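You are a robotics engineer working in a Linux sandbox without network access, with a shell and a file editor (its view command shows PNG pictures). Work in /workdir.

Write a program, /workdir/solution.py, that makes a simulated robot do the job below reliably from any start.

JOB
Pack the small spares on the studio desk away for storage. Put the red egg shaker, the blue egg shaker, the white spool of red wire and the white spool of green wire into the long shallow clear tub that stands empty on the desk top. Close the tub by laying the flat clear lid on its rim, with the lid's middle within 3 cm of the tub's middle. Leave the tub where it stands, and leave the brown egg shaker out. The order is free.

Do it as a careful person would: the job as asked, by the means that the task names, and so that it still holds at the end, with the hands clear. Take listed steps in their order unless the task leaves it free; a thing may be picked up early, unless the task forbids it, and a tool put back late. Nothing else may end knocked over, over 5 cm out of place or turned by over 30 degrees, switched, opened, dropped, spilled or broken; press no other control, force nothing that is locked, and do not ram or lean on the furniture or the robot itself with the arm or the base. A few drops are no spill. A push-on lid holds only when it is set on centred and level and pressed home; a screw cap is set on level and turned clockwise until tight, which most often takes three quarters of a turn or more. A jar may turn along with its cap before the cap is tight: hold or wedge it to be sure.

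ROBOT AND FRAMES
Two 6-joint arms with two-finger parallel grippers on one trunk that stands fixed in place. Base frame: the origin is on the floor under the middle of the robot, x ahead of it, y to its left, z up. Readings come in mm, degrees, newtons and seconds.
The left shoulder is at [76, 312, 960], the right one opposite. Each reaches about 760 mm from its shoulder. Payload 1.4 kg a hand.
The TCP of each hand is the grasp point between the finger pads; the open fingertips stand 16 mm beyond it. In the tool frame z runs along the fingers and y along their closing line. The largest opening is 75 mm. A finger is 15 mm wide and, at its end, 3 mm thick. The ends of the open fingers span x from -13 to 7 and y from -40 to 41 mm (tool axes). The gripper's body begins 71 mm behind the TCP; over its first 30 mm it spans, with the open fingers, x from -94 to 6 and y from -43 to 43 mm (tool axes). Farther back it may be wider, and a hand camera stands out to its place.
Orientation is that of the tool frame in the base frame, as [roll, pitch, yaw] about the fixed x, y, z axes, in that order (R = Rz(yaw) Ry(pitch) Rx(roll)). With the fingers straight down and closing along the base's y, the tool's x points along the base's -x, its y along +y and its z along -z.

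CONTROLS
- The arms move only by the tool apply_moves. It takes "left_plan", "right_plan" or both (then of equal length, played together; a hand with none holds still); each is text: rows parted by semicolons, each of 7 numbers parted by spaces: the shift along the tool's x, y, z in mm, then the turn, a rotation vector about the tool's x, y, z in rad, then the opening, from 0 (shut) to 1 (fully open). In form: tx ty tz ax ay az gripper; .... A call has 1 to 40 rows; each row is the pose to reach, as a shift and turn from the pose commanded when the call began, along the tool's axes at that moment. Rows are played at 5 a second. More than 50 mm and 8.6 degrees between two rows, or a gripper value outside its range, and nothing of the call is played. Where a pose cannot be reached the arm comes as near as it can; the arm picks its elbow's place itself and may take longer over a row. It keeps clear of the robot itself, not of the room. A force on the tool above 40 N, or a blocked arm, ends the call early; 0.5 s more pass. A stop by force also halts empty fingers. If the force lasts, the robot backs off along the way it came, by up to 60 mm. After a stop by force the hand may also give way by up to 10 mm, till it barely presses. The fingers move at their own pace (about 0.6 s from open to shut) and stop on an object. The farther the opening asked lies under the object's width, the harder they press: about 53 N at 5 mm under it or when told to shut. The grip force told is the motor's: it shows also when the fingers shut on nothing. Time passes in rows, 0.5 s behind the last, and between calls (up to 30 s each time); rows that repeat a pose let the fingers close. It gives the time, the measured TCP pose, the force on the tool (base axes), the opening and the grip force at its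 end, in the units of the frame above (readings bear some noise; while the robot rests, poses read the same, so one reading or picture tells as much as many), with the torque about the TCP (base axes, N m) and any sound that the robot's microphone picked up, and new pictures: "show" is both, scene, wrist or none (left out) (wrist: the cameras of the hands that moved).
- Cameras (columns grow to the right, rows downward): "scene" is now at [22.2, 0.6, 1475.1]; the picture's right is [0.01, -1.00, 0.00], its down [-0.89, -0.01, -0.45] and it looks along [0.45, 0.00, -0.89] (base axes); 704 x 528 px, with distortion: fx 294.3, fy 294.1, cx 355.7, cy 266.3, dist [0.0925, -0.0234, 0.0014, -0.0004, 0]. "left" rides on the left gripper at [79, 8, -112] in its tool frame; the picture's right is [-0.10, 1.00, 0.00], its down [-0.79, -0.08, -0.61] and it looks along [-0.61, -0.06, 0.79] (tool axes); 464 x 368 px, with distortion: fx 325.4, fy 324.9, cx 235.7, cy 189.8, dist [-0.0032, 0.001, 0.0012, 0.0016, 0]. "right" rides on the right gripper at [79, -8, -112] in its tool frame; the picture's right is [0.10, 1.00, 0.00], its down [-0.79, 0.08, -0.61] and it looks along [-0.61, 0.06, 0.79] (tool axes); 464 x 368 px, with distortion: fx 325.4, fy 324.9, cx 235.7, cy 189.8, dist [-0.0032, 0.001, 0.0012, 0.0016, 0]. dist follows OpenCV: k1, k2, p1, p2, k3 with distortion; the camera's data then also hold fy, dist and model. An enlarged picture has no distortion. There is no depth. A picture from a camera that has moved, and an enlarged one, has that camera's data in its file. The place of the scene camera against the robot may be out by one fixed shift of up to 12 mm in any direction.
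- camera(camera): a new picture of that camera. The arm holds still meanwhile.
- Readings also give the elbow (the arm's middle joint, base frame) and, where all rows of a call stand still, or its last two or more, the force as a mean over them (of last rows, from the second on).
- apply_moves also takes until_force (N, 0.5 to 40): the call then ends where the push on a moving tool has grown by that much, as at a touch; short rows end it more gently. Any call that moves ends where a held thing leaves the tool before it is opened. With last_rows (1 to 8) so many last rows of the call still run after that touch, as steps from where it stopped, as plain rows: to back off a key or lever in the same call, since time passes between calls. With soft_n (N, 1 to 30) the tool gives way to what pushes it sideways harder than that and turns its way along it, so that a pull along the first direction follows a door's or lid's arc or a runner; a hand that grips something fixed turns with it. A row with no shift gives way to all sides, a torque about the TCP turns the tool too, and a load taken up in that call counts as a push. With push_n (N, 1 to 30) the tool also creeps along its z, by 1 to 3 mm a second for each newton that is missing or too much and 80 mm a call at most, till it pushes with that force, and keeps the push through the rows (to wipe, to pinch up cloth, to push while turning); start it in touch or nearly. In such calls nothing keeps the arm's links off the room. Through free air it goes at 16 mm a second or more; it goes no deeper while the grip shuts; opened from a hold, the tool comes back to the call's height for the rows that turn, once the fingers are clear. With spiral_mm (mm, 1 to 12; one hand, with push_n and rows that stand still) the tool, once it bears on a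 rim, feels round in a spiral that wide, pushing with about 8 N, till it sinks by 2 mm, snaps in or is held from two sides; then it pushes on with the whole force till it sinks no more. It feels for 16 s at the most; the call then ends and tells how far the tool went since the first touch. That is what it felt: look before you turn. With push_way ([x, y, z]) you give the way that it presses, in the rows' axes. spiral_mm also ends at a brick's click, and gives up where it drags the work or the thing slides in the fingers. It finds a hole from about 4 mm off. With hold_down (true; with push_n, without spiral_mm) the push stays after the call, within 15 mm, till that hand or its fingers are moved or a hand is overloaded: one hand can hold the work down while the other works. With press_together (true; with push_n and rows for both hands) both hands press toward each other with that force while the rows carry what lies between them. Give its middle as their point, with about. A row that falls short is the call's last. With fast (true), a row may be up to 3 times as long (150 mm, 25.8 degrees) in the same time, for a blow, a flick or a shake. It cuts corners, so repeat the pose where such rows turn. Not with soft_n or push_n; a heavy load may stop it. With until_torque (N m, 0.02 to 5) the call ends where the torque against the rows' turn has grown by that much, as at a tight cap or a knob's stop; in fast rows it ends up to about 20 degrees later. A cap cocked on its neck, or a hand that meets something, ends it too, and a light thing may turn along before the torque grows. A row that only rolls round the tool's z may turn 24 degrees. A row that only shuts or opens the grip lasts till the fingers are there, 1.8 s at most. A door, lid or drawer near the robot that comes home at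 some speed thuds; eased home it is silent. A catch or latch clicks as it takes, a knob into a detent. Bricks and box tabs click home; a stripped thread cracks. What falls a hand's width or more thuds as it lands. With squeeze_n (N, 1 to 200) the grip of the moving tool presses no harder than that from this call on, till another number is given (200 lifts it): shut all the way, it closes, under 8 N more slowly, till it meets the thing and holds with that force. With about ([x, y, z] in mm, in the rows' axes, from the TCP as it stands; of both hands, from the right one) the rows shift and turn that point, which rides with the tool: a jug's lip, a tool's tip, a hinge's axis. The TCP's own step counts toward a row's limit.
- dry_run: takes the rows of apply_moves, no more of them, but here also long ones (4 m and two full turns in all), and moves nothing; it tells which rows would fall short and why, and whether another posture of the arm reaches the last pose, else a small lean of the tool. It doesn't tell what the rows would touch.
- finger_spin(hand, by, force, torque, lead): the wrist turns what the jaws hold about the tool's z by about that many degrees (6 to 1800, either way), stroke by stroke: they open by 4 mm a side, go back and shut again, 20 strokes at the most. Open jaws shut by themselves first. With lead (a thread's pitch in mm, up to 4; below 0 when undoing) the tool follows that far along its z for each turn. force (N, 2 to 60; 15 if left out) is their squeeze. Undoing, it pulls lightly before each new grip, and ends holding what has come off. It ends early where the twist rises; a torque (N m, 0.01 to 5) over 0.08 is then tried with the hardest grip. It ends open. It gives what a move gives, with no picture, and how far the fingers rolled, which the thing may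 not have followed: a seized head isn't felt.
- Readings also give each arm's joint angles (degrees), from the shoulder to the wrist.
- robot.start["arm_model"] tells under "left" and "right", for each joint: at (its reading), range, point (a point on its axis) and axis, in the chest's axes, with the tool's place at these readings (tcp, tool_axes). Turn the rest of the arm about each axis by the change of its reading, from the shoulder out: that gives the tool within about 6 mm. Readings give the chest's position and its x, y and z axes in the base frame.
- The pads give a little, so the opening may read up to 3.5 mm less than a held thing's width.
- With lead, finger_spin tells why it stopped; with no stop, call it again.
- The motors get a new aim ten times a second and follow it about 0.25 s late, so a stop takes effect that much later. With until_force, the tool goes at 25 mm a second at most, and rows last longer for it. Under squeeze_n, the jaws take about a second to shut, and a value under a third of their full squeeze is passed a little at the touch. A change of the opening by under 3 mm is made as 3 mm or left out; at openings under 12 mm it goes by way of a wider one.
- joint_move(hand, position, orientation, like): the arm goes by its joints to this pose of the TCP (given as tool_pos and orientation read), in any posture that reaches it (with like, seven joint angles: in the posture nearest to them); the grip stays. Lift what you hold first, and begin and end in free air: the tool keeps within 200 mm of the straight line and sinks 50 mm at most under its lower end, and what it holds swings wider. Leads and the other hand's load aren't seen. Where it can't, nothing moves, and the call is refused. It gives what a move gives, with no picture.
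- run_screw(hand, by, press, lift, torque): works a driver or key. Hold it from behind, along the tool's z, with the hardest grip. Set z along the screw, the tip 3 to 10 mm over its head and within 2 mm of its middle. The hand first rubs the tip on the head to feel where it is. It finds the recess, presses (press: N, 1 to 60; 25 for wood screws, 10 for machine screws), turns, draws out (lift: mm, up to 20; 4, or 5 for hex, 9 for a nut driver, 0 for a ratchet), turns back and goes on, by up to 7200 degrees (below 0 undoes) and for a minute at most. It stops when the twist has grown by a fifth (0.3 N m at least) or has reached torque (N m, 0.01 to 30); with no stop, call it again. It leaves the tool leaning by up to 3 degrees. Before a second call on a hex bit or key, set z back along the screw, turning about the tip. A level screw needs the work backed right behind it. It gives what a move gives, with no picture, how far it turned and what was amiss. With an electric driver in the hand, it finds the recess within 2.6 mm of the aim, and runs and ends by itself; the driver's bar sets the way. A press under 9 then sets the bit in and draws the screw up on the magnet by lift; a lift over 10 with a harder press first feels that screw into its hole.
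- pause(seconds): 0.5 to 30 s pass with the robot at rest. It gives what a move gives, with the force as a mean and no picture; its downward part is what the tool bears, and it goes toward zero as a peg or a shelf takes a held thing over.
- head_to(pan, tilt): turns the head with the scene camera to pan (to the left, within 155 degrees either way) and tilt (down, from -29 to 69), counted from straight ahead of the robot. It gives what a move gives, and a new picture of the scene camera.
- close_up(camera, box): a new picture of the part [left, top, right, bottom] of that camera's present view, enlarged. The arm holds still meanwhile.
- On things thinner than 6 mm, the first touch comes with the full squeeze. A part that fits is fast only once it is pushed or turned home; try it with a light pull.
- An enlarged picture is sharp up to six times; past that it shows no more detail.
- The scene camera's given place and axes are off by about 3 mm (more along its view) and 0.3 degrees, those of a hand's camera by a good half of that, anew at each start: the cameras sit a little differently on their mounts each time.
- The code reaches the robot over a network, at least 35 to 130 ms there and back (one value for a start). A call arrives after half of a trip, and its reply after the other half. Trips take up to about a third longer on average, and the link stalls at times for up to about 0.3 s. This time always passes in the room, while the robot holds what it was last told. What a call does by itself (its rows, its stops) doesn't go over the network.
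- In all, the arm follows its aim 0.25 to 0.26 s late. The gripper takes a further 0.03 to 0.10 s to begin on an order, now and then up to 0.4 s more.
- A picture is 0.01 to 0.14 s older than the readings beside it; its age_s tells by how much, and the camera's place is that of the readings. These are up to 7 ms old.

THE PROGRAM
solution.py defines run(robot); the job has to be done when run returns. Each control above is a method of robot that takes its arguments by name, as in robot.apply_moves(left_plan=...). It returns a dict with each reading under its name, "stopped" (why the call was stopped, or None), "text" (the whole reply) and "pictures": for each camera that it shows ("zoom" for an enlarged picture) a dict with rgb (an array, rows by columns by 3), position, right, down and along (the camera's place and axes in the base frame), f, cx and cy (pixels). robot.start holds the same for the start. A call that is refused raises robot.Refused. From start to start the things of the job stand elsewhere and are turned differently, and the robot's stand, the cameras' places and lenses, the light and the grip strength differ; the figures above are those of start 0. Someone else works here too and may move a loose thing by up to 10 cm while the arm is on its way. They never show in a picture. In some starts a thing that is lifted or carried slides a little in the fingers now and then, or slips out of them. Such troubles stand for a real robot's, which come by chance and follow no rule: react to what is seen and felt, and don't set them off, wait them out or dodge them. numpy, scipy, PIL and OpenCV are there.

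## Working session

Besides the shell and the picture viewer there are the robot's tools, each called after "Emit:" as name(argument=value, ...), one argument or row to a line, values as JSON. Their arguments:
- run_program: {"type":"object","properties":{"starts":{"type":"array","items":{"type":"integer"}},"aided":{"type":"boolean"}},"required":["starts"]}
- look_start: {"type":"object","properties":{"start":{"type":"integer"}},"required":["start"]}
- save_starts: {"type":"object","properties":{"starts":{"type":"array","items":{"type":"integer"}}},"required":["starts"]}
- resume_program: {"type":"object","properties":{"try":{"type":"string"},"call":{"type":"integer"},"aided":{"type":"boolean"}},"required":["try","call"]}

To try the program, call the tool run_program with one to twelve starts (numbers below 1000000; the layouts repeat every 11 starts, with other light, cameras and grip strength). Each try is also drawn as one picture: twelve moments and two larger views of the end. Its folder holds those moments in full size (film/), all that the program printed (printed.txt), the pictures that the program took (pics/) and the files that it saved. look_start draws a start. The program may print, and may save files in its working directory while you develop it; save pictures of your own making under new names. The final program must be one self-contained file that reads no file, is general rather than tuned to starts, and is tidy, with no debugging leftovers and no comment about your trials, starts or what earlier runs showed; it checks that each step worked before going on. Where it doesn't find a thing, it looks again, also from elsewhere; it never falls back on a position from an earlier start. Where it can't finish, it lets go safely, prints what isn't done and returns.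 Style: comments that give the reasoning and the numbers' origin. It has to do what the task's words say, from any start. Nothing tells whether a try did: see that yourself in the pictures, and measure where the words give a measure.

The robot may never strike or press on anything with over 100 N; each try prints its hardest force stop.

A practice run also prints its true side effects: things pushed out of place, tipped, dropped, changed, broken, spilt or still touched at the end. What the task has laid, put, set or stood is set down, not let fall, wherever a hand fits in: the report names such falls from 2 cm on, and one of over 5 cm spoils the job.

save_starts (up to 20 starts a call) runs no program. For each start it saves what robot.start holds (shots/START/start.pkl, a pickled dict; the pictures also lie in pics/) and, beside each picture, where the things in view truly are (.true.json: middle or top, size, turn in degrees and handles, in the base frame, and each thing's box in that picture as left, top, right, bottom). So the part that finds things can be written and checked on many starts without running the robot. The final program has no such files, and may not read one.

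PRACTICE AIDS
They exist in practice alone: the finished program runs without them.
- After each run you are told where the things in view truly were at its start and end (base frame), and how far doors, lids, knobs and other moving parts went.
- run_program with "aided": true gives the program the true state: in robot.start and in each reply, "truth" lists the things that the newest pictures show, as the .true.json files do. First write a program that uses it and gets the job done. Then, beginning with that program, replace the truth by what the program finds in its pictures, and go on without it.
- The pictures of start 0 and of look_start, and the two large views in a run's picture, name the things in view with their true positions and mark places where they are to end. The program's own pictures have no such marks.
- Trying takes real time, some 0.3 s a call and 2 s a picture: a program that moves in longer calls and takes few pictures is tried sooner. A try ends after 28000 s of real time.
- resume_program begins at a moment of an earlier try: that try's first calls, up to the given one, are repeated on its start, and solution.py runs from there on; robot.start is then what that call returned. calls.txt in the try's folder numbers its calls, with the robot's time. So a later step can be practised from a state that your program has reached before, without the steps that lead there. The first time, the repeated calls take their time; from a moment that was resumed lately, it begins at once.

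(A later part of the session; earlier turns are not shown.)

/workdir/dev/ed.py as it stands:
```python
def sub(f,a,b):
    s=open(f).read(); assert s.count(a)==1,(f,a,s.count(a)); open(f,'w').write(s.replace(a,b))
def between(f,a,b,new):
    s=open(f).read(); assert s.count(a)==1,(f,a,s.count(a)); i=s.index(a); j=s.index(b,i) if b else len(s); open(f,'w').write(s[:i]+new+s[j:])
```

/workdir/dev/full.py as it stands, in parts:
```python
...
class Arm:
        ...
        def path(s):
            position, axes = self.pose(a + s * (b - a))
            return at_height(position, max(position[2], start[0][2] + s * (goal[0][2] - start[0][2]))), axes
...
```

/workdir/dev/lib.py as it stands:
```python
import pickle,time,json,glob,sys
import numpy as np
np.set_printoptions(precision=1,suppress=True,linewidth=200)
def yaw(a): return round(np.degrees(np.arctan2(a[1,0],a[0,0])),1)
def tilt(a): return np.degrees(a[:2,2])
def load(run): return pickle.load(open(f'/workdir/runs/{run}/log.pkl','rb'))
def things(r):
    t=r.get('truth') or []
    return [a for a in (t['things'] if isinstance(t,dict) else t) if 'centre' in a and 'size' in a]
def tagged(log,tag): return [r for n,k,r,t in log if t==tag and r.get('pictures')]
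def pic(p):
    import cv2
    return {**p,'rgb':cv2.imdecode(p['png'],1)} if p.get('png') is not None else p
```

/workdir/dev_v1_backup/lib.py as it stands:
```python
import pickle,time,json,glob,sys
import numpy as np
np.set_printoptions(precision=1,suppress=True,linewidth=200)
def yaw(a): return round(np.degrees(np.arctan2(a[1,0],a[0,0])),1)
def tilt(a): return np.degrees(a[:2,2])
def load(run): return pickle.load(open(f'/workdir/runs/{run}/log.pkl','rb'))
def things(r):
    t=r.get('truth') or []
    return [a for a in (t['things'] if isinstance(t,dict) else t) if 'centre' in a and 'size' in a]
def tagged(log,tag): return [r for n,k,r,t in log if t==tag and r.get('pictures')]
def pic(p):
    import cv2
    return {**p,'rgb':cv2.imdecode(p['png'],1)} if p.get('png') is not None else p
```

Emit:
run_program(
  starts=[44,45,46,47,48,49,50,51,52,53,54],
  aided=true,
)

```text
start 44: the program ran to its end; ended at 380 s after 203 calls; force stops 0; side effects: none; picture: runs/016_start44/film.png
truly, at the start (base frame, mm): wire spool middle [456.0, 379.0, 835.0], turned 134.0 degrees; clear tub top [530.0, 50.0, 823.0], turned 0.0 degrees; egg shaker middle [559.0, 335.0, 848.0], turned 56.0 degrees; egg shaker middle [488.0, -178.0, 848.0], turned -135.0 degrees; wire spool middle [596.0, -216.0, 835.0], turned 10.0 degrees; tub lid middle [510.0, -370.0, 873.0], turned -90.0 degrees; clear tub middle [530.0, 50.0, 857.0], turned 0.0 degrees; fuse box middle [510.0, -370.0, 845.0], turned -90.0 degrees; white note key middle [479.0, 537.0, 610.0], slid to -0.0 (shut 0.0, open 9.0); white note key middle [479.0, 561.0, 610.0], slid to -0.0 (shut 0.0, open 9.0); white note key middle [487.0, 512.0, 610.0], slid to -0.0 (shut 0.0, open 9.0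); step thirteen pad button middle [338.0, -420.0, 587.0], slid to -0.0 (shut 0.0, open 3.0); white note key middle [487.0, 492.0, 610.0], slid to -0.0 (shut 0.0, open 9.0); white note key middle [479.0, 467.0, 610.0], slid to -0.0 (shut 0.0, open 9.0); white note key middle [487.0, 586.0, 610.0], slid to -0.0 (shut 0.0, open 9.0); white note key middle [479.0, -262.0, 610.0], slid to -0.0 (shut 0.0, open 9.0)
truly, at the end (base frame, mm): wire spool middle [527.0, 77.0, 839.0], turned 123.0 degrees; clear tub top [530.0, 50.0, 823.0], turned 0.0 degrees; egg shaker middle [531.0, 161.0, 852.0], turned -25.0 degrees; egg shaker middle [497.0, -42.0, 852.0], turned -50.0 degrees; wire spool middle [547.0, -10.0, 839.0], turned 41.0 degrees; tub lid middle [528.0, 51.0, 898.0], turned 0.0 degrees; clear tub middle [530.0, 50.0, 857.0], turned 0.0 degrees; guitar pick middle [380.0, -639.0, 821.0], turned -90.0 degrees; copper tumbler middle [440.0, -675.0, 888.0], turned -90.0 degrees; fuse box middle [510.0, -370.0, 845.0], turned -90.0 degrees
truly, parts that move: white note key slides from 0 (shut) to 9 (open) mm: -0 at the start, -0 to -0 on the way, -0 at the end; step thirteen pad button slides from 0 (shut) to 3 (open) mm: -0 at the start, -0 to -0 on the way, -0 at the end; step nine pad button slides from 0 (shut) to 3 (open) mm: -0 at the start, -0 to -0 on the way, -0 at the end; step fourteen pad button slides from 0 (shut) to 3 (open) mm: -0 at the start, -0 to -0 on the way, -0 at the end; step five pad button slides from 0 (shut) to 3 (open) mm: -0 at the start, -0 to -0 on the way, -0 at the end; filter box mid knob turns from 0 (shut) to 270 (open) degrees: 135 at the start, 135 to 135 on the way, 135 at the end; filter box high knob turns from 0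 (shut) to 270 (open) degrees: 135 at the start, 135 to 135 on the way, 135 at the end; filter box low knob turns from 0 (shut) to 270 (open) degrees: 135 at the start, 135 to 135 on the way, 135 at the end
Trying again: the red spool is not where it was seen.
The lid lies 2 mm from the tub's middle, turned by -0.4 degrees.

start 45: the program ran to its end; ended at 360 s after 199 calls; force stops 0; side effects: none; picture: runs/016_start45/film.png
truly, at the start (base frame, mm): wire spool middle [531.0, 291.0, 835.0], turned 102.0 degrees; clear tub top [577.0, 28.0, 823.0], turned 2.0 degrees; egg shaker middle [546.0, 377.0, 848.0], turned -26.0 degrees; egg shaker middle [544.0, -238.0, 848.0], turned -175.0 degrees; wire spool middle [620.0, -205.0, 835.0], turned 29.0 degrees; tub lid middle [560.0, -370.0, 873.0], turned -90.0 degrees; clear tub middle [577.0, 28.0, 857.0], turned 2.0 degrees; fuse box middle [560.0, -370.0, 845.0], turned -90.0 degrees; step thirteen pad button middle [388.0, -420.0, 587.0], slid to -0.0 (shut 0.0, open 3.0); white note key middle [529.0, 537.0, 610.0], slid to -0.0 (shut 0.0, open 9.0); white note key middle [529.0, 561.0, 610.0], slid to -0.0 (shut 0.0, open 9.0); white note key middle [529.0, 467.0, 610.0], slid to -0.0 (shut 0.0, open 9.0); white note key middle [537.0, 512.0, 610.0], slid to -0.0 (shut 0.0, open 9.0); white note key middle [537.0, 492.0, 610.0], slid to -0.0 (shut 0.0, open 9.0); step nine pad button middle [432.0, -420.0, 587.0], slid to -0.0 (shut 0.0, open 3.0); white note key middle [537.0, 586.0, 610.0], slid to -0.0 (shut 0.0, open 9.0)
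truly, at the end (base frame, mm): wire spool middle [537.0, 105.0, 839.0], turned -175.0 degrees; clear tub top [577.0, 28.0, 823.0], turned 2.0 degrees; egg shaker middle [592.0, 136.0, 852.0], turned -22.0 degrees; egg shaker middle [604.0, -76.0, 852.0], turned 92.0 degrees; wire spool middle [578.0, 14.0, 839.0], turned 24.0 degrees; tub lid middle [579.0, 30.0, 898.0], turned 3.0 degrees; clear tub middle [577.0, 28.0, 857.0], turned 2.0 degrees; guitar pick middle [430.0, -639.0, 821.0], turned -90.0 degrees; copper tumbler middle [490.0, -675.0, 888.0], turned -90.0 degrees
truly, parts that move: step thirteen pad button slides from 0 (shut) to 3 (open) mm: -0 at the start, -0 to -0 on the way, -0 at the end; white note key slides from 0 (shut) to 9 (open) mm: -0 at the start, -0 to -0 on the way, -0 at the end; step nine pad button slides from 0 (shut) to 3 (open) mm: -0 at the start, -0 to -0 on the way, -0 at the end; step fourteen pad button slides from 0 (shut) to 3 (open) mm: -0 at the start, -0 to -0 on the way, -0 at the end; step five pad button slides from 0 (shut) to 3 (open) mm: -0 at the start, -0 to -0 on the way, -0 at the end; step ten pad button slides from 0 (shut) to 3 (open) mm: -0 at the start, -0 to -0 on the way, -0 at the end; filter box high knob turns from 0 (shut) to 270 (open) degrees: 135 at the start, 135 to 135 on the way, 135 at the end; filter box mid knob turns from 0 (shut) to 270 (open) degrees: 135 at the start, 135 to 135 on the way, 135 at the end
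The lid lies 4 mm from the tub's middle, turned by 0.3 degrees.

start 46: the program ran to its end; ended at 365 s after 200 calls; force stops 0; side effects: none; picture: runs/016_start46/film.png
truly, at the start (base frame, mm): wire spool middle [524.0, 351.0, 835.0], turned -123.0 degrees; clear tub top [530.0, 50.0, 823.0], turned 0.0 degrees; egg shaker middle [541.0, 445.0, 848.0], turned -176.0 degrees; egg shaker middle [461.0, -218.0, 848.0], turned -163.0 degrees; wire spool middle [555.0, -187.0, 835.0], turned 93.0 degrees; tub lid middle [510.0, -370.0, 873.0], turned -90.0 degrees; clear tub middle [530.0, 50.0, 857.0], turned 0.0 degrees; fuse box middle [510.0, -370.0, 845.0], turned -90.0 degrees; white note key middle [479.0, 537.0, 610.0], slid to -0.0 (shut 0.0, open 9.0); white note key middle [479.0, 561.0, 610.0], slid to -0.0 (shut 0.0, open 9.0); white note key middle [487.0, 512.0, 610.0], slid to -0.0 (shut 0.0, open 9.0); white note key middle [487.0, 492.0, 610.0], slid to -0.0 (shut 0.0, open 9.0); step thirteen pad button middle [338.0, -420.0, 587.0], slid to -0.0 (shut 0.0, open 3.0); white note key middle [479.0, 467.0, 610.0], slid to -0.0 (shut 0.0, open 9.0); white note key middle [487.0, 586.0, 610.0], slid to -0.0 (shut 0.0, open 9.0); white note key middle [479.0, -262.0, 610.0], slid to -0.0 (shut 0.0, open 9.0)
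truly, at the end (base frame, mm): wire spool middle [507.0, 39.0, 839.0], turned -51.0 degrees; clear tub top [530.0, 50.0, 823.0], turned 0.0 degrees; egg shaker middle [491.0, 145.0, 852.0], turned 178.0 degrees; egg shaker middle [546.0, 147.0, 852.0], turned -62.0 degrees; wire spool middle [528.0, -56.0, 839.0], turned -91.0 degrees; tub lid middle [530.0, 48.0, 898.0], turned 0.0 degrees; clear tub middle [530.0, 50.0, 857.0], turned 0.0 degrees; guitar pick middle [380.0, -639.0, 821.0], turned -90.0 degrees; copper tumbler middle [440.0, -675.0, 888.0], turned -90.0 degrees; fuse box middle [510.0, -370.0, 845.0], turned -90.0 degrees
truly, parts that move: white note key slides from 0 (shut) to 9 (open) mm: -0 at the start, -0 to -0 on the way, -0 at the end; step thirteen pad button slides from 0 (shut) to 3 (open) mm: -0 at the start, -0 to -0 on the way, -0 at the end; step nine pad button slides from 0 (shut) to 3 (open) mm: -0 at the start, -0 to -0 on the way, -0 at the end; step five pad button slides from 0 (shut) to 3 (open) mm: -0 at the start, -0 to -0 on the way, -0 at the end; step fourteen pad button slides from 0 (shut) to 3 (open) mm: -0 at the start, -0 to -0 on the way, -0 at the end; black note key slides from 0 (shut) to 9 (open) mm: -0 at the start, -0 to -0 on the way, -0 at the end; filter box high knob turns from 0 (shut) to 270 (open) degrees: 135 at the start, 135 to 135 on the way, 135 at the end; filter box mid knob turns from 0 (shut) to 270 (open) degrees: 135 at the start, 135 to 135 on the way, 135 at the end
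Trying again: the green spool is not where it was seen.
The lid lies 2 mm from the tub's middle, turned by 0.2 degrees.

start 47: the program ran to its end; ended at 355 s after 198 calls; force stops 0; side effects: none; picture: runs/016_start47/film.png
truly, at the start (base frame, mm): wire spool middle [532.0, 232.0, 835.0], turned -67.0 degrees; clear tub top [594.0, -9.0, 823.0], turned -2.0 degrees; egg shaker middle [628.0, 337.0, 848.0], turned 90.0 degrees; egg shaker middle [546.0, -242.0, 848.0], turned -151.0 degrees; wire spool middle [657.0, -262.0, 835.0], turned -3.0 degrees; tub lid middle [560.0, -420.0, 873.0], turned -90.0 degrees; clear tub middle [594.0, -9.0, 857.0], turned -2.0 degrees; fuse box middle [560.0, -420.0, 845.0], turned -90.0 degrees; white note key middle [529.0, 323.0, 610.0], slid to -0.0 (shut 0.0, open 9.0); controller d key middle [529.0, 252.0, 610.0], slid to -0.0 (shut 0.0, open 9.0); white note key middle [537.0, 298.0, 610.0], slid to -0.0 (shut 0.0, open 9.0); controller c key middle [537.0, 278.0, 610.0], slid to -0.0 (shut 0.0, open 9.0); white note key middle [529.0, 346.0, 610.0], slid to -0.0 (shut 0.0, open 9.0); controller e key middle [537.0, 227.0, 610.0], slid to -0.0 (shut 0.0, open 9.0); white note key middle [537.0, 372.0, 610.0], slid to -0.0 (shut 0.0, open 9.0); black note key middle [571.0, 311.0, 617.0], slid to -0.0 (shut 0.0, open 9.0)
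truly, at the end (base frame, mm): wire spool middle [601.0, 5.0, 839.0], turned -14.0 degrees; egg shaker middle [580.0, 84.0, 852.0], turned 93.0 degrees; egg shaker middle [555.0, -103.0, 852.0], turned -75.0 degrees; wire spool middle [606.0, -86.0, 839.0], turned 8.0 degrees; tub lid middle [593.0, -9.0, 898.0], turned -2.0 degrees; clear tub middle [594.0, -9.0, 857.0], turned -2.0 degrees; guitar pick middle [430.0, -689.0, 821.0], turned -90.0 degrees; copper tumbler middle [490.0, -725.0, 888.0], turned -90.0 degrees
truly, parts that move: white note key slides from 0 (shut) to 9 (open) mm: -0 at the start, -0 to -0 on the way, -0 at the end; controller d key slides from 0 (shut) to 9 (open) mm: -0 at the start, -0 to -0 on the way, -0 at the end; controller c key slides from 0 (shut) to 9 (open) mm: -0 at the start, -0 to -0 on the way, -0 at the end; controller e key slides from 0 (shut) to 9 (open) mm: -0 at the start, -0 to -0 on the way, -0 at the end; black note key slides from 0 (shut) to 9 (open) mm: -0 at the start, -0 to -0 on the way, -0 at the end; step thirteen pad button slides from 0 (shut) to 3 (open) mm: -0 at the start, -0 to -0 on the way, -0 at the end; step nine pad button slides from 0 (shut) to 3 (open) mm: -0 at the start, -0 to -0 on the way, -0 at the end; filter box high knob turns from 0 (shut) to 270 (open) degrees: 135 at the start, 135 to 135 on the way, 135 at the end
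The lid lies 1 mm from the tub's middle, turned by 0.3 degrees.

start 48: the program ran to its end; ended at 419 s after 229 calls; force stops 0; side effects: none; picture: runs/016_start48/film.png
truly, at the start (base frame, mm): wire spool middle [552.0, 271.0, 835.0], turned -32.0 degrees; clear tub top [580.0, 50.0, 823.0], turned 0.0 degrees; egg shaker middle [532.0, 383.0, 848.0], turned -108.0 degrees; egg shaker middle [555.0, -220.0, 848.0], turned 34.0 degrees; wire spool middle [645.0, -214.0, 835.0], turned 64.0 degrees; tub lid middle [560.0, -370.0, 873.0], turned -90.0 degrees; clear tub middle [580.0, 50.0, 857.0], turned 0.0 degrees; fuse box middle [560.0, -370.0, 845.0], turned -90.0 degrees; controller d key middle [529.0, 302.0, 610.0], slid to -0.0 (shut 0.0, open 9.0); controller c key middle [537.0, 328.0, 610.0], slid to -0.0 (shut 0.0, open 9.0); controller e key middle [537.0, 277.0, 610.0], slid to -0.0 (shut 0.0, open 9.0); white note key middle [537.0, 348.0, 610.0], slid to -0.0 (shut 0.0, open 9.0); controller f key middle [537.0, 257.0, 610.0], slid to -0.0 (shut 0.0, open 9.0); white note key middle [529.0, 373.0, 610.0], slid to -0.0 (shut 0.0, open 9.0); controller g key middle [529.0, 232.0, 610.0], slid to -0.0 (shut 0.0, open 9.0); black note key middle [571.0, 314.0, 617.0], slid to -0.0 (shut 0.0, open 9.0)
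truly, at the end (base frame, mm): wire spool middle [610.0, 140.0, 839.0], turned -1.0 degrees; clear tub top [580.0, 50.0, 823.0], turned 0.0 degrees; egg shaker middle [549.0, 123.0, 852.0], turned -122.0 degrees; egg shaker middle [574.0, -54.0, 852.0], turned -57.0 degrees; wire spool middle [579.0, 23.0, 839.0], turned 78.0 degrees; tub lid middle [580.0, 50.0, 898.0], turned 0.0 degrees; clear tub middle [580.0, 50.0, 857.0], turned 0.0 degrees; guitar pick middle [430.0, -639.0, 821.0], turned -90.0 degrees; copper tumbler middle [490.0, -675.0, 888.0], turned -90.0 degrees
truly, parts that move: controller d key slides from 0 (shut) to 9 (open) mm: -0 at the start, -0 to -0 on the way, -0 at the end; controller c key slides from 0 (shut) to 9 (open) mm: -0 at the start, -0 to -0 on the way, -0 at the end; controller e key slides from 0 (shut) to 9 (open) mm: -0 at the start, -0 to -0 on the way, -0 at the end; white note key slides from 0 (shut) to 9 (open) mm: -0 at the start, -0 to -0 on the way, -0 at the end; controller f key slides from 0 (shut) to 9 (open) mm: -0 at the start, -0 to -0 on the way, -0 at the end; controller g key slides from 0 (shut) to 9 (open) mm: -0 at the start, -0 to -0 on the way, -0 at the end; black note key slides from 0 (shut) to 9 (open) mm: -0 at the start, -0 to -0 on the way, -0 at the end; step thirteen pad button slides from 0 (shut) to 3 (open) mm: -0 at the start, -0 to -0 on the way, -0 at the end
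Trying again: the left arm was stopped in row 5 (left hand): the held thing left the tool; the commanded pose is now the measured one.
Trying again: the red spool is not where it was seen.
The lid lies 0 mm from the tub's middle, turned by 0.4 degrees.

start 49: the program ran to its end; ended at 388 s after 197 calls; force stops 0; side effects: none; picture: runs/016_start49/film.png
truly, at the start (base frame, mm): wire spool middle [539.0, 328.0, 835.0], turned -129.0 degrees; clear tub top [542.0, 27.0, 823.0], turned 2.0 degrees; egg shaker middle [669.0, 342.0, 848.0], turned 110.0 degrees; egg shaker middle [490.0, -236.0, 848.0], turned -70.0 degrees; wire spool middle [602.0, -221.0, 835.0], turned 32.0 degrees; tub lid middle [560.0, -420.0, 873.0], turned -90.0 degrees; clear tub middle [542.0, 27.0, 857.0], turned 2.0 degrees; fuse box middle [560.0, -420.0, 845.0], turned -90.0 degrees; white note key middle [529.0, 511.0, 610.0], slid to -0.0 (shut 0.0, open 9.0); white note key middle [529.0, 487.0, 610.0], slid to -0.0 (shut 0.0, open 9.0); white note key middle [537.0, 536.0, 610.0], slid to -0.0 (shut 0.0, open 9.0); white note key middle [529.0, 581.0, 610.0], slid to -0.0 (shut 0.0, open 9.0); white note key middle [537.0, 556.0, 610.0], slid to -0.0 (shut 0.0, open 9.0); white note key middle [537.0, 462.0, 610.0], slid to -0.0 (shut 0.0, open 9.0); white note key middle [537.0, 607.0, 610.0], slid to -0.0 (shut 0.0, open 9.0); white note key middle [537.0, 442.0, 610.0], slid to -0.0 (shut 0.0, open 9.0)
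truly, at the end (base frame, mm): wire spool middle [512.0, 59.0, 839.0], turned -124.0 degrees; clear tub top [542.0, 27.0, 823.0], turned 2.0 degrees; egg shaker middle [544.0, -7.0, 852.0], turned 23.0 degrees; egg shaker middle [540.0, -82.0, 852.0], turned 6.0 degrees; wire spool middle [548.0, 123.0, 839.0], turned 83.0 degrees; tub lid middle [542.0, 28.0, 898.0], turned 2.0 degrees; clear tub middle [542.0, 27.0, 857.0], turned 2.0 degrees; guitar pick middle [430.0, -689.0, 821.0], turned -90.0 degrees; copper tumbler middle [490.0, -725.0, 888.0], turned -90.0 degrees
truly, parts that move: white note key slides from 0 (shut) to 9 (open) mm: -0 at the start, -0 to -0 on the way, -0 at the end; step thirteen pad button slides from 0 (shut) to 3 (open) mm: -0 at the start, -0 to -0 on the way, -0 at the end; step nine pad button slides from 0 (shut) to 3 (open) mm: -0 at the start, -0 to -0 on the way, -0 at the end; black note key slides from 0 (shut) to 9 (open) mm: -0 at the start, -0 to -0 on the way, -0 at the end; filter box mid knob turns from 0 (shut) to 270 (open) degrees: 135 at the start, 135 to 135 on the way, 135 at the end; filter box high knob turns from 0 (shut) to 270 (open) degrees: 135 at the start, 135 to 135 on the way, 135 at the end; filter box low knob turns from 0 (shut) to 270 (open) degrees: 135 at the start, 135 to 135 on the way, 135 at the end; controller c key slides from 0 (shut) to 9 (open) mm: -0 at the start, -0 to -0 on the way, -0 at the end
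Trying again: the green spool is not where it was seen.
The lid lies 1 mm from the tub's middle, turned by 0.4 degrees.

start 50: the program ran to its end; ended at 384 s after 207 calls; force stops 0; side effects: none; picture: runs/016_start50/film.png
truly, at the start (base frame, mm): wire spool middle [446.0, 316.0, 835.0], turned 173.0 degrees; clear tub top [530.0, 50.0, 823.0], turned 0.0 degrees; egg shaker middle [518.0, 287.0, 848.0], turned -176.0 degrees; egg shaker middle [438.0, -204.0, 848.0], turned -84.0 degrees; wire spool middle [596.0, -192.0, 835.0], turned -40.0 degrees; tub lid middle [510.0, -370.0, 873.0], turned -90.0 degrees; clear tub middle [530.0, 50.0, 857.0], turned 0.0 degrees; fuse box middle [510.0, -370.0, 845.0], turned -90.0 degrees; controller d key middle [479.0, 302.0, 610.0], slid to -0.0 (shut 0.0, open 9.0); controller e key middle [487.0, 277.0, 610.0], slid to -0.0 (shut 0.0, open 9.0); controller c key middle [487.0, 328.0, 610.0], slid to -0.0 (shut 0.0, open 9.0); controller f key middle [487.0, 257.0, 610.0], slid to -0.0 (shut 0.0, open 9.0); white note key middle [487.0, 348.0, 610.0], slid to -0.0 (shut 0.0, open 9.0); black note key middle [521.0, 291.0, 617.0], slid to -0.0 (shut 0.0, open 9.0); controller g key middle [479.0, 232.0, 610.0], slid to -0.0 (shut 0.0, open 9.0); black note key middle [521.0, 314.0, 617.0], slid to -0.0 (shut 0.0, open 9.0)
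truly, at the end (base frame, mm): wire spool middle [520.0, 18.0, 839.0], turned -174.0 degrees; clear tub top [530.0, 50.0, 823.0], turned 0.0 degrees; egg shaker middle [531.0, 163.0, 852.0], turned 20.0 degrees; egg shaker middle [552.0, 76.0, 852.0], turned -25.0 degrees; wire spool middle [535.0, -57.0, 839.0], turned 36.0 degrees; tub lid middle [528.0, 49.0, 898.0], turned 1.0 degrees; clear tub middle [530.0, 50.0, 857.0], turned 0.0 degrees; guitar pick middle [380.0, -639.0, 821.0], turned -90.0 degrees; copper tumbler middle [440.0, -675.0, 888.0], turned -90.0 degrees; fuse box middle [510.0, -370.0, 845.0], turned -90.0 degrees
truly, parts that move: controller d key slides from 0 (shut) to 9 (open) mm: -0 at the start, -0 to -0 on the way, -0 at the end; controller e key slides from 0 (shut) to 9 (open) mm: -0 at the start, -0 to -0 on the way, -0 at the end; controller c key slides from 0 (shut) to 9 (open) mm: -0 at the start, -0 to -0 on the way, -0 at the end; controller f key slides from 0 (shut) to 9 (open) mm: -0 at the start, -0 to -0 on the way, -0 at the end; white note key slides from 0 (shut) to 9 (open) mm: -0 at the start, -0 to -0 on the way, -0 at the end; black note key slides from 0 (shut) to 9 (open) mm: -0 at the start, -0 to -0 on the way, -0 at the end; controller g key slides from 0 (shut) to 9 (open) mm: -0 at the start, -0 to -0 on the way, -0 at the end; step thirteen pad button slides from 0 (shut) to 3 (open) mm: -0 at the start, -0 to -0 on the way, -0 at the end
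Trying again: the right arm was stopped in row 5 (right hand): the held thing left the tool; the commanded pose is now the measured one.
The lid lies 2 mm from the tub's middle, turned by 1.3 degrees.

start 51: the program ran to its end; ended at 385 s after 202 calls; force stops 0; side effects: none; picture: runs/016_start51/film.png
truly, at the start (base frame, mm): wire spool middle [475.0, 377.0, 835.0], turned -176.0 degrees; clear tub top [530.0, 0.0, 823.0], turned 0.0 degrees; egg shaker middle [596.0, 319.0, 848.0], turned 169.0 degrees; egg shaker middle [502.0, -253.0, 848.0], turned 105.0 degrees; wire spool middle [576.0, -277.0, 835.0], turned 104.0 degrees; tub lid middle [510.0, -420.0, 873.0], turned -90.0 degrees; clear tub middle [530.0, 0.0, 857.0], turned 0.0 degrees; fuse box middle [510.0, -420.0, 845.0], turned -90.0 degrees; white note key middle [479.0, 511.0, 610.0], slid to -0.0 (shut 0.0, open 9.0); white note key middle [479.0, 487.0, 610.0], slid to -0.0 (shut 0.0, open 9.0); white note key middle [487.0, 536.0, 610.0], slid to -0.0 (shut 0.0, open 9.0); white note key middle [487.0, 556.0, 610.0], slid to -0.0 (shut 0.0, open 9.0); white note key middle [479.0, 581.0, 610.0], slid to -0.0 (shut 0.0, open 9.0); white note key middle [487.0, 462.0, 610.0], slid to -0.0 (shut 0.0, open 9.0); white note key middle [487.0, 442.0, 610.0], slid to -0.0 (shut 0.0, open 9.0); black note key middle [521.0, 523.0, 617.0], slid to -0.0 (shut 0.0, open 9.0)
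truly, at the end (base frame, mm): wire spool middle [531.0, 38.0, 839.0], turned 173.0 degrees; clear tub top [530.0, 0.0, 823.0], turned 0.0 degrees; egg shaker middle [534.0, 108.0, 852.0], turned 85.0 degrees; egg shaker middle [542.0, -125.0, 852.0], turned -180.0 degrees; wire spool middle [520.0, -76.0, 839.0], turned 114.0 degrees; tub lid middle [528.0, 3.0, 898.0], turned 0.0 degrees; clear tub middle [530.0, 0.0, 857.0], turned 0.0 degrees; guitar pick middle [380.0, -689.0, 821.0], turned -90.0 degrees; copper tumbler middle [440.0, -725.0, 888.0], turned -90.0 degrees; fuse box middle [510.0, -420.0, 845.0], turned -90.0 degrees
truly, parts that move: white note key slides from 0 (shut) to 9 (open) mm: -0 at the start, -0 to -0 on the way, -0 at the end; black note key slides from 0 (shut) to 9 (open) mm: -0 at the start, -0 to -0 on the way, -0 at the end; step thirteen pad button slides from 0 (shut) to 3 (open) mm: -0 at the start, -0 to -0 on the way, -0 at the end; filter box low knob turns from 0 (shut) to 270 (open) degrees: 135 at the start, 135 to 135 on the way, 135 at the end; filter box mid knob turns from 0 (shut) to 270 (open) degrees: 135 at the start, 135 to 135 on the way, 135 at the end; filter box high knob turns from 0 (shut) to 270 (open) degrees: 135 at the start, 135 to 135 on the way, 135 at the end; transport save button slides from 0 (shut) to 3 (open) mm: -0 at the start, -0 to -0 on the way, -0 at the end; backup dock copy button slides from 0 (shut) to 3 (open) mm: -0 at the start, -0 to -0 on the way, -0 at the end
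The lid lies 3 mm from the tub's middle, turned by 0.3 degrees.

start 52: the program ran to its end; ended at 374 s after 192 calls; force stops 0; side effects: none; picture: runs/016_start52/film.png
truly, at the start (base frame, mm): wire spool middle [530.0, 355.0, 835.0], turned -177.0 degrees; clear tub top [536.0, 31.0, 823.0], turned -178.0 degrees; egg shaker middle [595.0, 303.0, 848.0], turned -93.0 degrees; egg shaker middle [504.0, -285.0, 848.0], turned -102.0 degrees; wire spool middle [584.0, -272.0, 835.0], turned -173.0 degrees; tub lid middle [510.0, -420.0, 873.0], turned -90.0 degrees; clear tub middle [536.0, 31.0, 857.0], turned -178.0 degrees; fuse box middle [510.0, -420.0, 845.0], turned -90.0 degrees; white note key middle [479.0, 511.0, 610.0], slid to -0.0 (shut 0.0, open 9.0); white note key middle [479.0, 487.0, 610.0], slid to -0.0 (shut 0.0, open 9.0); white note key middle [487.0, 536.0, 610.0], slid to -0.0 (shut 0.0, open 9.0); white note key middle [487.0, 462.0, 610.0], slid to -0.0 (shut 0.0, open 9.0); white note key middle [487.0, 556.0, 610.0], slid to -0.0 (shut 0.0, open 9.0); white note key middle [479.0, 581.0, 610.0], slid to -0.0 (shut 0.0, open 9.0); white note key middle [487.0, 442.0, 610.0], slid to -0.0 (shut 0.0, open 9.0); white note key middle [479.0, 417.0, 610.0], slid to -0.0 (shut 0.0, open 9.0)
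truly, at the end (base frame, mm): wire spool middle [520.0, 67.0, 839.0], turned -142.0 degrees; egg shaker middle [535.0, 10.0, 852.0], turned -171.0 degrees; egg shaker middle [533.0, -79.0, 852.0], turned -108.0 degrees; wire spool middle [549.0, 137.0, 839.0], turned -66.0 degrees; tub lid middle [534.0, 30.0, 898.0], turned 1.0 degrees; clear tub middle [536.0, 31.0, 857.0], turned -178.0 degrees; guitar pick middle [380.0, -689.0, 821.0], turned -90.0 degrees; copper tumbler middle [440.0, -725.0, 888.0], turned -90.0 degrees; fuse box middle [510.0, -420.0, 845.0], turned -90.0 degrees
truly, parts that move: white note key slides from 0 (shut) to 9 (open) mm: -0 at the start, -0 to -0 on the way, -0 at the end; step thirteen pad button slides from 0 (shut) to 3 (open) mm: -0 at the start, -0 to -0 on the way, -0 at the end; black note key slides from 0 (shut) to 9 (open) mm: -0 at the start, -0 to -0 on the way, -0 at the end; filter box low knob turns from 0 (shut) to 270 (open) degrees: 135 at the start, 135 to 135 on the way, 135 at the end; filter box mid knob turns from 0 (shut) to 270 (open) degrees: 135 at the start, 135 to 135 on the way, 135 at the end; filter box high knob turns from 0 (shut) to 270 (open) degrees: 135 at the start, 135 to 135 on the way, 135 at the end; transport save button slides from 0 (shut) to 3 (open) mm: -0 at the start, -0 to -0 on the way, -0 at the end; transport mix fader slides from 0 (shut) to 80 (open) mm: 40 at the start, 40 to 40 on the way, 40 at the end
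The lid lies 2 mm from the tub's middle, turned by -0.6 degrees.

start 53: the program ran to its end; ended at 423 s after 229 calls; force stops 0; side effects: none; picture: runs/016_start53/film.png
truly, at the start (base frame, mm): wire spool middle [549.0, 352.0, 835.0], turned -161.0 degrees; clear tub top [590.0, 76.0, 823.0], turned 7.0 degrees; egg shaker middle [663.0, 308.0, 848.0], turned 40.0 degrees; egg shaker middle [526.0, -276.0, 848.0], turned -76.0 degrees; wire spool middle [616.0, -262.0, 835.0], turned 128.0 degrees; tub lid middle [560.0, -420.0, 873.0], turned -90.0 degrees; clear tub middle [590.0, 76.0, 857.0], turned 7.0 degrees; fuse box middle [560.0, -420.0, 845.0], turned -90.0 degrees; white note key middle [529.0, 511.0, 610.0], slid to -0.0 (shut 0.0, open 9.0); white note key middle [529.0, 487.0, 610.0], slid to -0.0 (shut 0.0, open 9.0); white note key middle [537.0, 536.0, 610.0], slid to -0.0 (shut 0.0, open 9.0); white note key middle [529.0, 581.0, 610.0], slid to -0.0 (shut 0.0, open 9.0); white note key middle [537.0, 556.0, 610.0], slid to -0.0 (shut 0.0, open 9.0); white note key middle [537.0, 462.0, 610.0], slid to -0.0 (shut 0.0, open 9.0); white note key middle [537.0, 442.0, 610.0], slid to -0.0 (shut 0.0, open 9.0); white note key middle [529.0, 417.0, 610.0], slid to -0.0 (shut 0.0, open 9.0)
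truly, at the end (base frame, mm): wire spool middle [538.0, 168.0, 839.0], turned -148.0 degrees; clear tub top [590.0, 76.0, 823.0], turned 7.0 degrees; egg shaker middle [603.0, 171.0, 845.0], turned 128.0 degrees; egg shaker middle [590.0, 79.0, 852.0], turned 23.0 degrees; wire spool middle [608.0, -16.0, 839.0], turned 173.0 degrees; tub lid middle [592.0, 78.0, 898.0], turned 8.0 degrees; clear tub middle [590.0, 76.0, 857.0], turned 7.0 degrees; guitar pick middle [430.0, -689.0, 821.0], turned -90.0 degrees; copper tumbler middle [490.0, -725.0, 888.0], turned -90.0 degrees
truly, parts that move: white note key slides from 0 (shut) to 9 (open) mm: -0 at the start, -0 to -0 on the way, -0 at the end; step thirteen pad button slides from 0 (shut) to 3 (open) mm: -0 at the start, -0 to -0 on the way, -0 at the end; step nine pad button slides from 0 (shut) to 3 (open) mm: -0 at the start, -0 to -0 on the way, -0 at the end; black note key slides from 0 (shut) to 9 (open) mm: -0 at the start, -0 to -0 on the way, -0 at the end; filter box high knob turns from 0 (shut) to 270 (open) degrees: 135 at the start, 135 to 135 on the way, 135 at the end; filter box mid knob turns from 0 (shut) to 270 (open) degrees: 135 at the start, 135 to 135 on the way, 135 at the end; filter box low knob turns from 0 (shut) to 270 (open) degrees: 135 at the start, 135 to 135 on the way, 135 at the end; transport save button slides from 0 (shut) to 3 (open) mm: -0 at the start, -0 to -0 on the way, -0 at the end
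Trying again: the left arm was stopped in row 6 (left hand): the held thing left the tool; the commanded pose is now the measured one.
The lid lies 3 mm from the tub's middle, turned by 0.6 degrees.

start 54: the program ran to its end; ended at 370 s after 190 calls; force stops 0; side effects: none; picture: runs/016_start54/film.png
truly, at the start (base frame, mm): wire spool middle [520.0, 275.0, 835.0], turned 150.0 degrees; clear tub top [505.0, 35.0, 823.0], turned 0.0 degrees; egg shaker middle [634.0, 293.0, 848.0], turned -5.0 degrees; egg shaker middle [462.0, -236.0, 848.0], turned -70.0 degrees; wire spool middle [550.0, -177.0, 835.0], turned 178.0 degrees; tub lid middle [510.0, -370.0, 873.0], turned -90.0 degrees; clear tub middle [505.0, 35.0, 857.0], turned 0.0 degrees; fuse box middle [510.0, -370.0, 845.0], turned -90.0 degrees; white note key middle [479.0, 537.0, 610.0], slid to -0.0 (shut 0.0, open 9.0); white note key middle [479.0, 561.0, 610.0], slid to -0.0 (shut 0.0, open 9.0); white note key middle [487.0, 512.0, 610.0], slid to -0.0 (shut 0.0, open 9.0); white note key middle [479.0, 467.0, 610.0], slid to -0.0 (shut 0.0, open 9.0); white note key middle [487.0, 492.0, 610.0], slid to -0.0 (shut 0.0, open 9.0); white note key middle [487.0, 586.0, 610.0], slid to -0.0 (shut 0.0, open 9.0); white note key middle [487.0, 442.0, 610.0], slid to -0.0 (shut 0.0, open 9.0); step thirteen pad button middle [338.0, -420.0, 587.0], slid to -0.0 (shut 0.0, open 3.0)
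truly, at the end (base frame, mm): wire spool middle [506.0, 146.0, 839.0], turned -17.0 degrees; clear tub top [505.0, 35.0, 823.0], turned 0.0 degrees; egg shaker middle [510.0, -16.0, 852.0], turned -81.0 degrees; egg shaker middle [500.0, -89.0, 852.0], turned -73.0 degrees; wire spool middle [506.0, 49.0, 839.0], turned -88.0 degrees; tub lid middle [505.0, 35.0, 898.0], turned 0.0 degrees; clear tub middle [505.0, 35.0, 857.0], turned 0.0 degrees; guitar pick middle [380.0, -639.0, 821.0], turned -90.0 degrees; copper tumbler middle [440.0, -675.0, 888.0], turned -90.0 degrees; fuse box middle [510.0, -370.0, 845.0], turned -90.0 degrees
truly, parts that move: white note key slides from 0 (shut) to 9 (open) mm: -0 at the start, -0 to -0 on the way, -0 at the end; step thirteen pad button slides from 0 (shut) to 3 (open) mm: -0 at the start, -0 to -0 on the way, -0 at the end; step nine pad button slides from 0 (shut) to 3 (open) mm: -0 at the start, -0 to -0 on the way, -0 at the end; step five pad button slides from 0 (shut) to 3 (open) mm: -0 at the start, -0 to -0 on the way, -0 at the end; step fourteen pad button slides from 0 (shut) to 3 (open) mm: -0 at the start, -0 to -0 on the way, -0 at the end; black note key slides from 0 (shut) to 9 (open) mm: -0 at the start, -0 to -0 on the way, -0 at the end; filter box high knob turns from 0 (shut) to 270 (open) degrees: 135 at the start, 135 to 135 on the way, 135 at the end; filter box mid knob turns from 0 (shut) to 270 (open) degrees: 135 at the start, 135 to 135 on the way, 135 at the end
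The lid lies 0 mm from the tub's middle, turned by -0.0 degrees.
```

```bash
cd /workdir/dev; cp full.py old/full_v2.py; python3 sm.py 016; cat > slips.py <<'EOF'
from lib import *
import os
# slip-outs and things moved by others
for d in sorted(sum([glob.glob('/workdir/runs/'+a+'*') for a in sys.argv[1:]],[])):
    run=d.split('/')[-1]
    if not os.path.exists(d+'/log.pkl'):continue
    log=load(run);plan=None
    for i,(n,k,r,tag) in enumerate(log):
        if n=='note' and k['what']=='plan_packing' and k['v'][0]: plan=k['v'][0][0]
        if n=='apply_moves' and r['stopped'] and 'left the tool' in r['stopped']:
            a='left' if 'left_plan' in k else 'right';tcp=np.array(r[a+'_tool_pos']);nm='tub lid' if 'lid' in tag else 'egg shaker' if 'egg' in plan['thing']['name'] else 'wire spool'
            def at(r):
                t=min([t for t in things(r) if t['name']==nm],key=lambda t:np.linalg.norm((t['centre']-tcp)[:2]),default=None);return t and (t['centre'],t['tilt'])
            j=next(j for j in range(i,len(log)) if 'list_spares' in log[j][3] or 'find_resting' in log[j][3])
            b=max(j for j in range(i) if log[j][0]=='apply_moves')
            print(run,i,nm,tag.split('/')[2:5],'from',np.array(log[b][2][a+'_tool_pos']),at(log[b][2]),'stop',tcp,at(r),'later',at(log[j][2]))
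EOF
python3 slips.py 016
```

```text
016_start44 F16@170 nosight [22] | er10>10 r26,19 e-2,-3 h0 t2>0 | wl20>20 r40,32 e-6,-2 h5 t1>0 | el15>15 r49,23 e-3,5 h0 t2>0 | wr45>25 r11,10 e-6,-1 h9 t20>0 || AGAIN red spool is not where it was seen. lid 2 -0.4 degrees. 
016_start45 F15@152 nosight [113] | wl15>15 r32,11 e-2,6 h3 t5>0 | er25>30 r9,12 e3,2 h2 t7>0 | el25>25 r50,10 e-1,3 h0 t1>0 | wr35>35 r5,18 e-3,1 h0 t0>0 || lid 4 0.3 degrees. 
016_start46 F17@31 nosight [134] | er50>50 r16,19 e6,-3 h0 t2>0 | wl15>15 r40,29 e-2,6 h2 t4>0 | el15>15 r54,9 e-4,4 h1 t2>0 | wr10>20 r29,19 e-2,-2 h3 t6>0 || AGAIN green spool is not where it was seen. lid 2 0.2 degrees. 
016_start47 F15@89 nosight [] | wl35>35 r37,19 e5,2 h0 t0>0 | er15>15 r25,15 e1,-4 h1 t4>0 | el25>25 r50,14 e0,3 h0 t1>0 | wr35>30 r10,7 e-2,-1 h0 t1>0 || lid 1 0.3 degrees. 
016_start48 F17@185 nosight [80, 115] | el15>15 r41,16 e-3,1 h0 t0>0 | STOP@64:stopped in row 5 (left hand): the held thing left the tool; the comman | er25>30 r20,23 e-6,-11 h3 t11>0 | wl40>25 r23,7 e-7,3 h3 t6>0 | wr40>40 r13,12 e-2,-8 h5 t0>0 || AGAIN left arm was stopped in row 5 (left hand): the held thing left the tool; the commanded pose is now the measured one. AGAIN red spool is not where it was seen. lid 0 0.4 degrees. 
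016_start49 F15@126 nosight [92, 123] | er20>20 r29,24 e-3,-6 h0 t1>0 | wl15>15 r51,29 e-13,1 h1 t3>0 | wr50>50 r12,13 e-2,-10 h0 t0>0 | el35>35 r45,18 e-3,10 h1 t8>0 || AGAIN green spool is not where it was seen. lid 1 0.4 degrees. 
016_start50 F13@168 nosight [] | wl20>20 r23,29 e2,4 h2 t4>0 | STOP@70:stopped in row 5 (right hand): the held thing left the tool; the comma | er40>40 r18,15 e-0,-4 h0 t1>0 | el15>15 r35,24 e-4,8 h1 t7>0 | wr35>25 r13,18 e1,-3 h5 t10>0 || AGAIN right arm was stopped in row 5 (right hand): the held thing left the tool; the commanded pose is now the measured one. lid 2 1.3 degrees. 
016_start51 F17@39 nosight [109] | wl20>20 r49,33 e-1,6 h0 t1>0 | er10>10 r19,18 e-5,-6 h1 t5>0 | wr20>20 r11,16 e-5,-17 h0 t1>0 | el20>20 r52,17 e2,2 h0 t1>0 || lid 3 0.3 degrees. 
016_start52 F15@81 nosight [110] | er20>20 r16,24 e-5,-5 h0 t1>0 | wl20>20 r31,29 e4,5 h1 t3>0 | wr50>50 r11,13 e-1,1 h2 t3>0 | el30>30 r36,18 e-2,10 h0 t2>0 || lid 2 -0.6 degrees. 
016_start53 F15@151 nosight [] | er45>45 r22,7 e-1,-6 h0 t2>0 | wl10>10 r34,11 e-9,5 h1 t1>0 | wr40>40 r20,14 e2,-2 h1 t1>0 | STOP@151:stopped in row 6 (left hand): the held thing left the tool; the comman | el50>40 r3,7 e3,4 h-7 t104>97 || AGAIN left arm was stopped in row 6 (left hand): the held thing left the tool; the commanded pose is now the measured one. lid 3 0.6 degrees. 
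016_start54 F15@150 nosight [] | er10>10 r24,19 e1,-4 h0 t0>0 | wl15>15 r36,18 e3,5 h2 t3>0 | wr5>25 r20,23 e0,-3 h8 t19>0 | el35>35 r39,20 e5,8 h0 t1>0 || lid 0 -0.0 degrees. 
016_start48 64 wire spool ['carry_into_tub', 'rise', 'reach'] from [550.6 270.  835.6] ([551.0, 271.0, 835.0], 0) stop [550.6 269.7 877.3] ([556.0, 261.0, 835.0], 0) later ([556.0, 261.0, 835.0], 0)
016_start50 70 egg shaker ['carry_into_tub', 'rise', 'reach'] from [ 441.9 -200.5  846.3] ([439.0, -200.0, 848.0], 0) stop [ 442.6 -200.8  885.4] ([438.0, -200.0, 848.0], 0) later ([436.0, -198.0, 848.0], 0)
016_start53 151 egg shaker ['carry_into_tub', 'rise', 'reach'] from [667.2 306.8 857.3] ([663.0, 308.0, 848.0], 0) stop [668.  305.7 901.4] ([693.0, 284.0, 841.0], 97) later ([693.0, 284.0, 841.0], 97)
```

```bash
cd /workdir/dev; ls; cat build.sh; wc -l p?_*.py
```

```text
__pycache__
aim.txt
aimat.py
an.py
build.sh
camfit.py
ed.py
egg.txt
exp1.py
exp2.py
exp3.py
full.py
handview.py
kin.py
lib.py
mkset.py
mont.py
old
p1_core.py
p2_arm.py
p3_plan.py
p4_see.py
p5_eyes.py
p6_spares.py
p7_lid.py
rec.py
show.py
sights.pkl
slips.py
sm.py
srch.py
srch2.py
srch3.py
t10.py
t11.py
t12.py
t13.py
t14.py
t15.py
t16.py
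t17.py
t2.py
t3.py
t4.py
t5.py
t6.py
t7.py
t8.py
t9.py
t_kin.py
t_plan.py
t_see.py
vis.py
x1.py
x2.py
x3.py
xutil.py
cd /workdir/dev; cat p[1-9]_*.py > full.py; if [ "$1" = clean ]; then cp full.py ../solution.py; else cat full.py rec.py > ../solution.py; fi; python3 -m py_compile full.py
  129 p1_core.py
  201 p2_arm.py
  193 p3_plan.py
  223 p4_see.py
  138 p5_eyes.py
  162 p6_spares.py
  253 p7_lid.py
 1299 total
```

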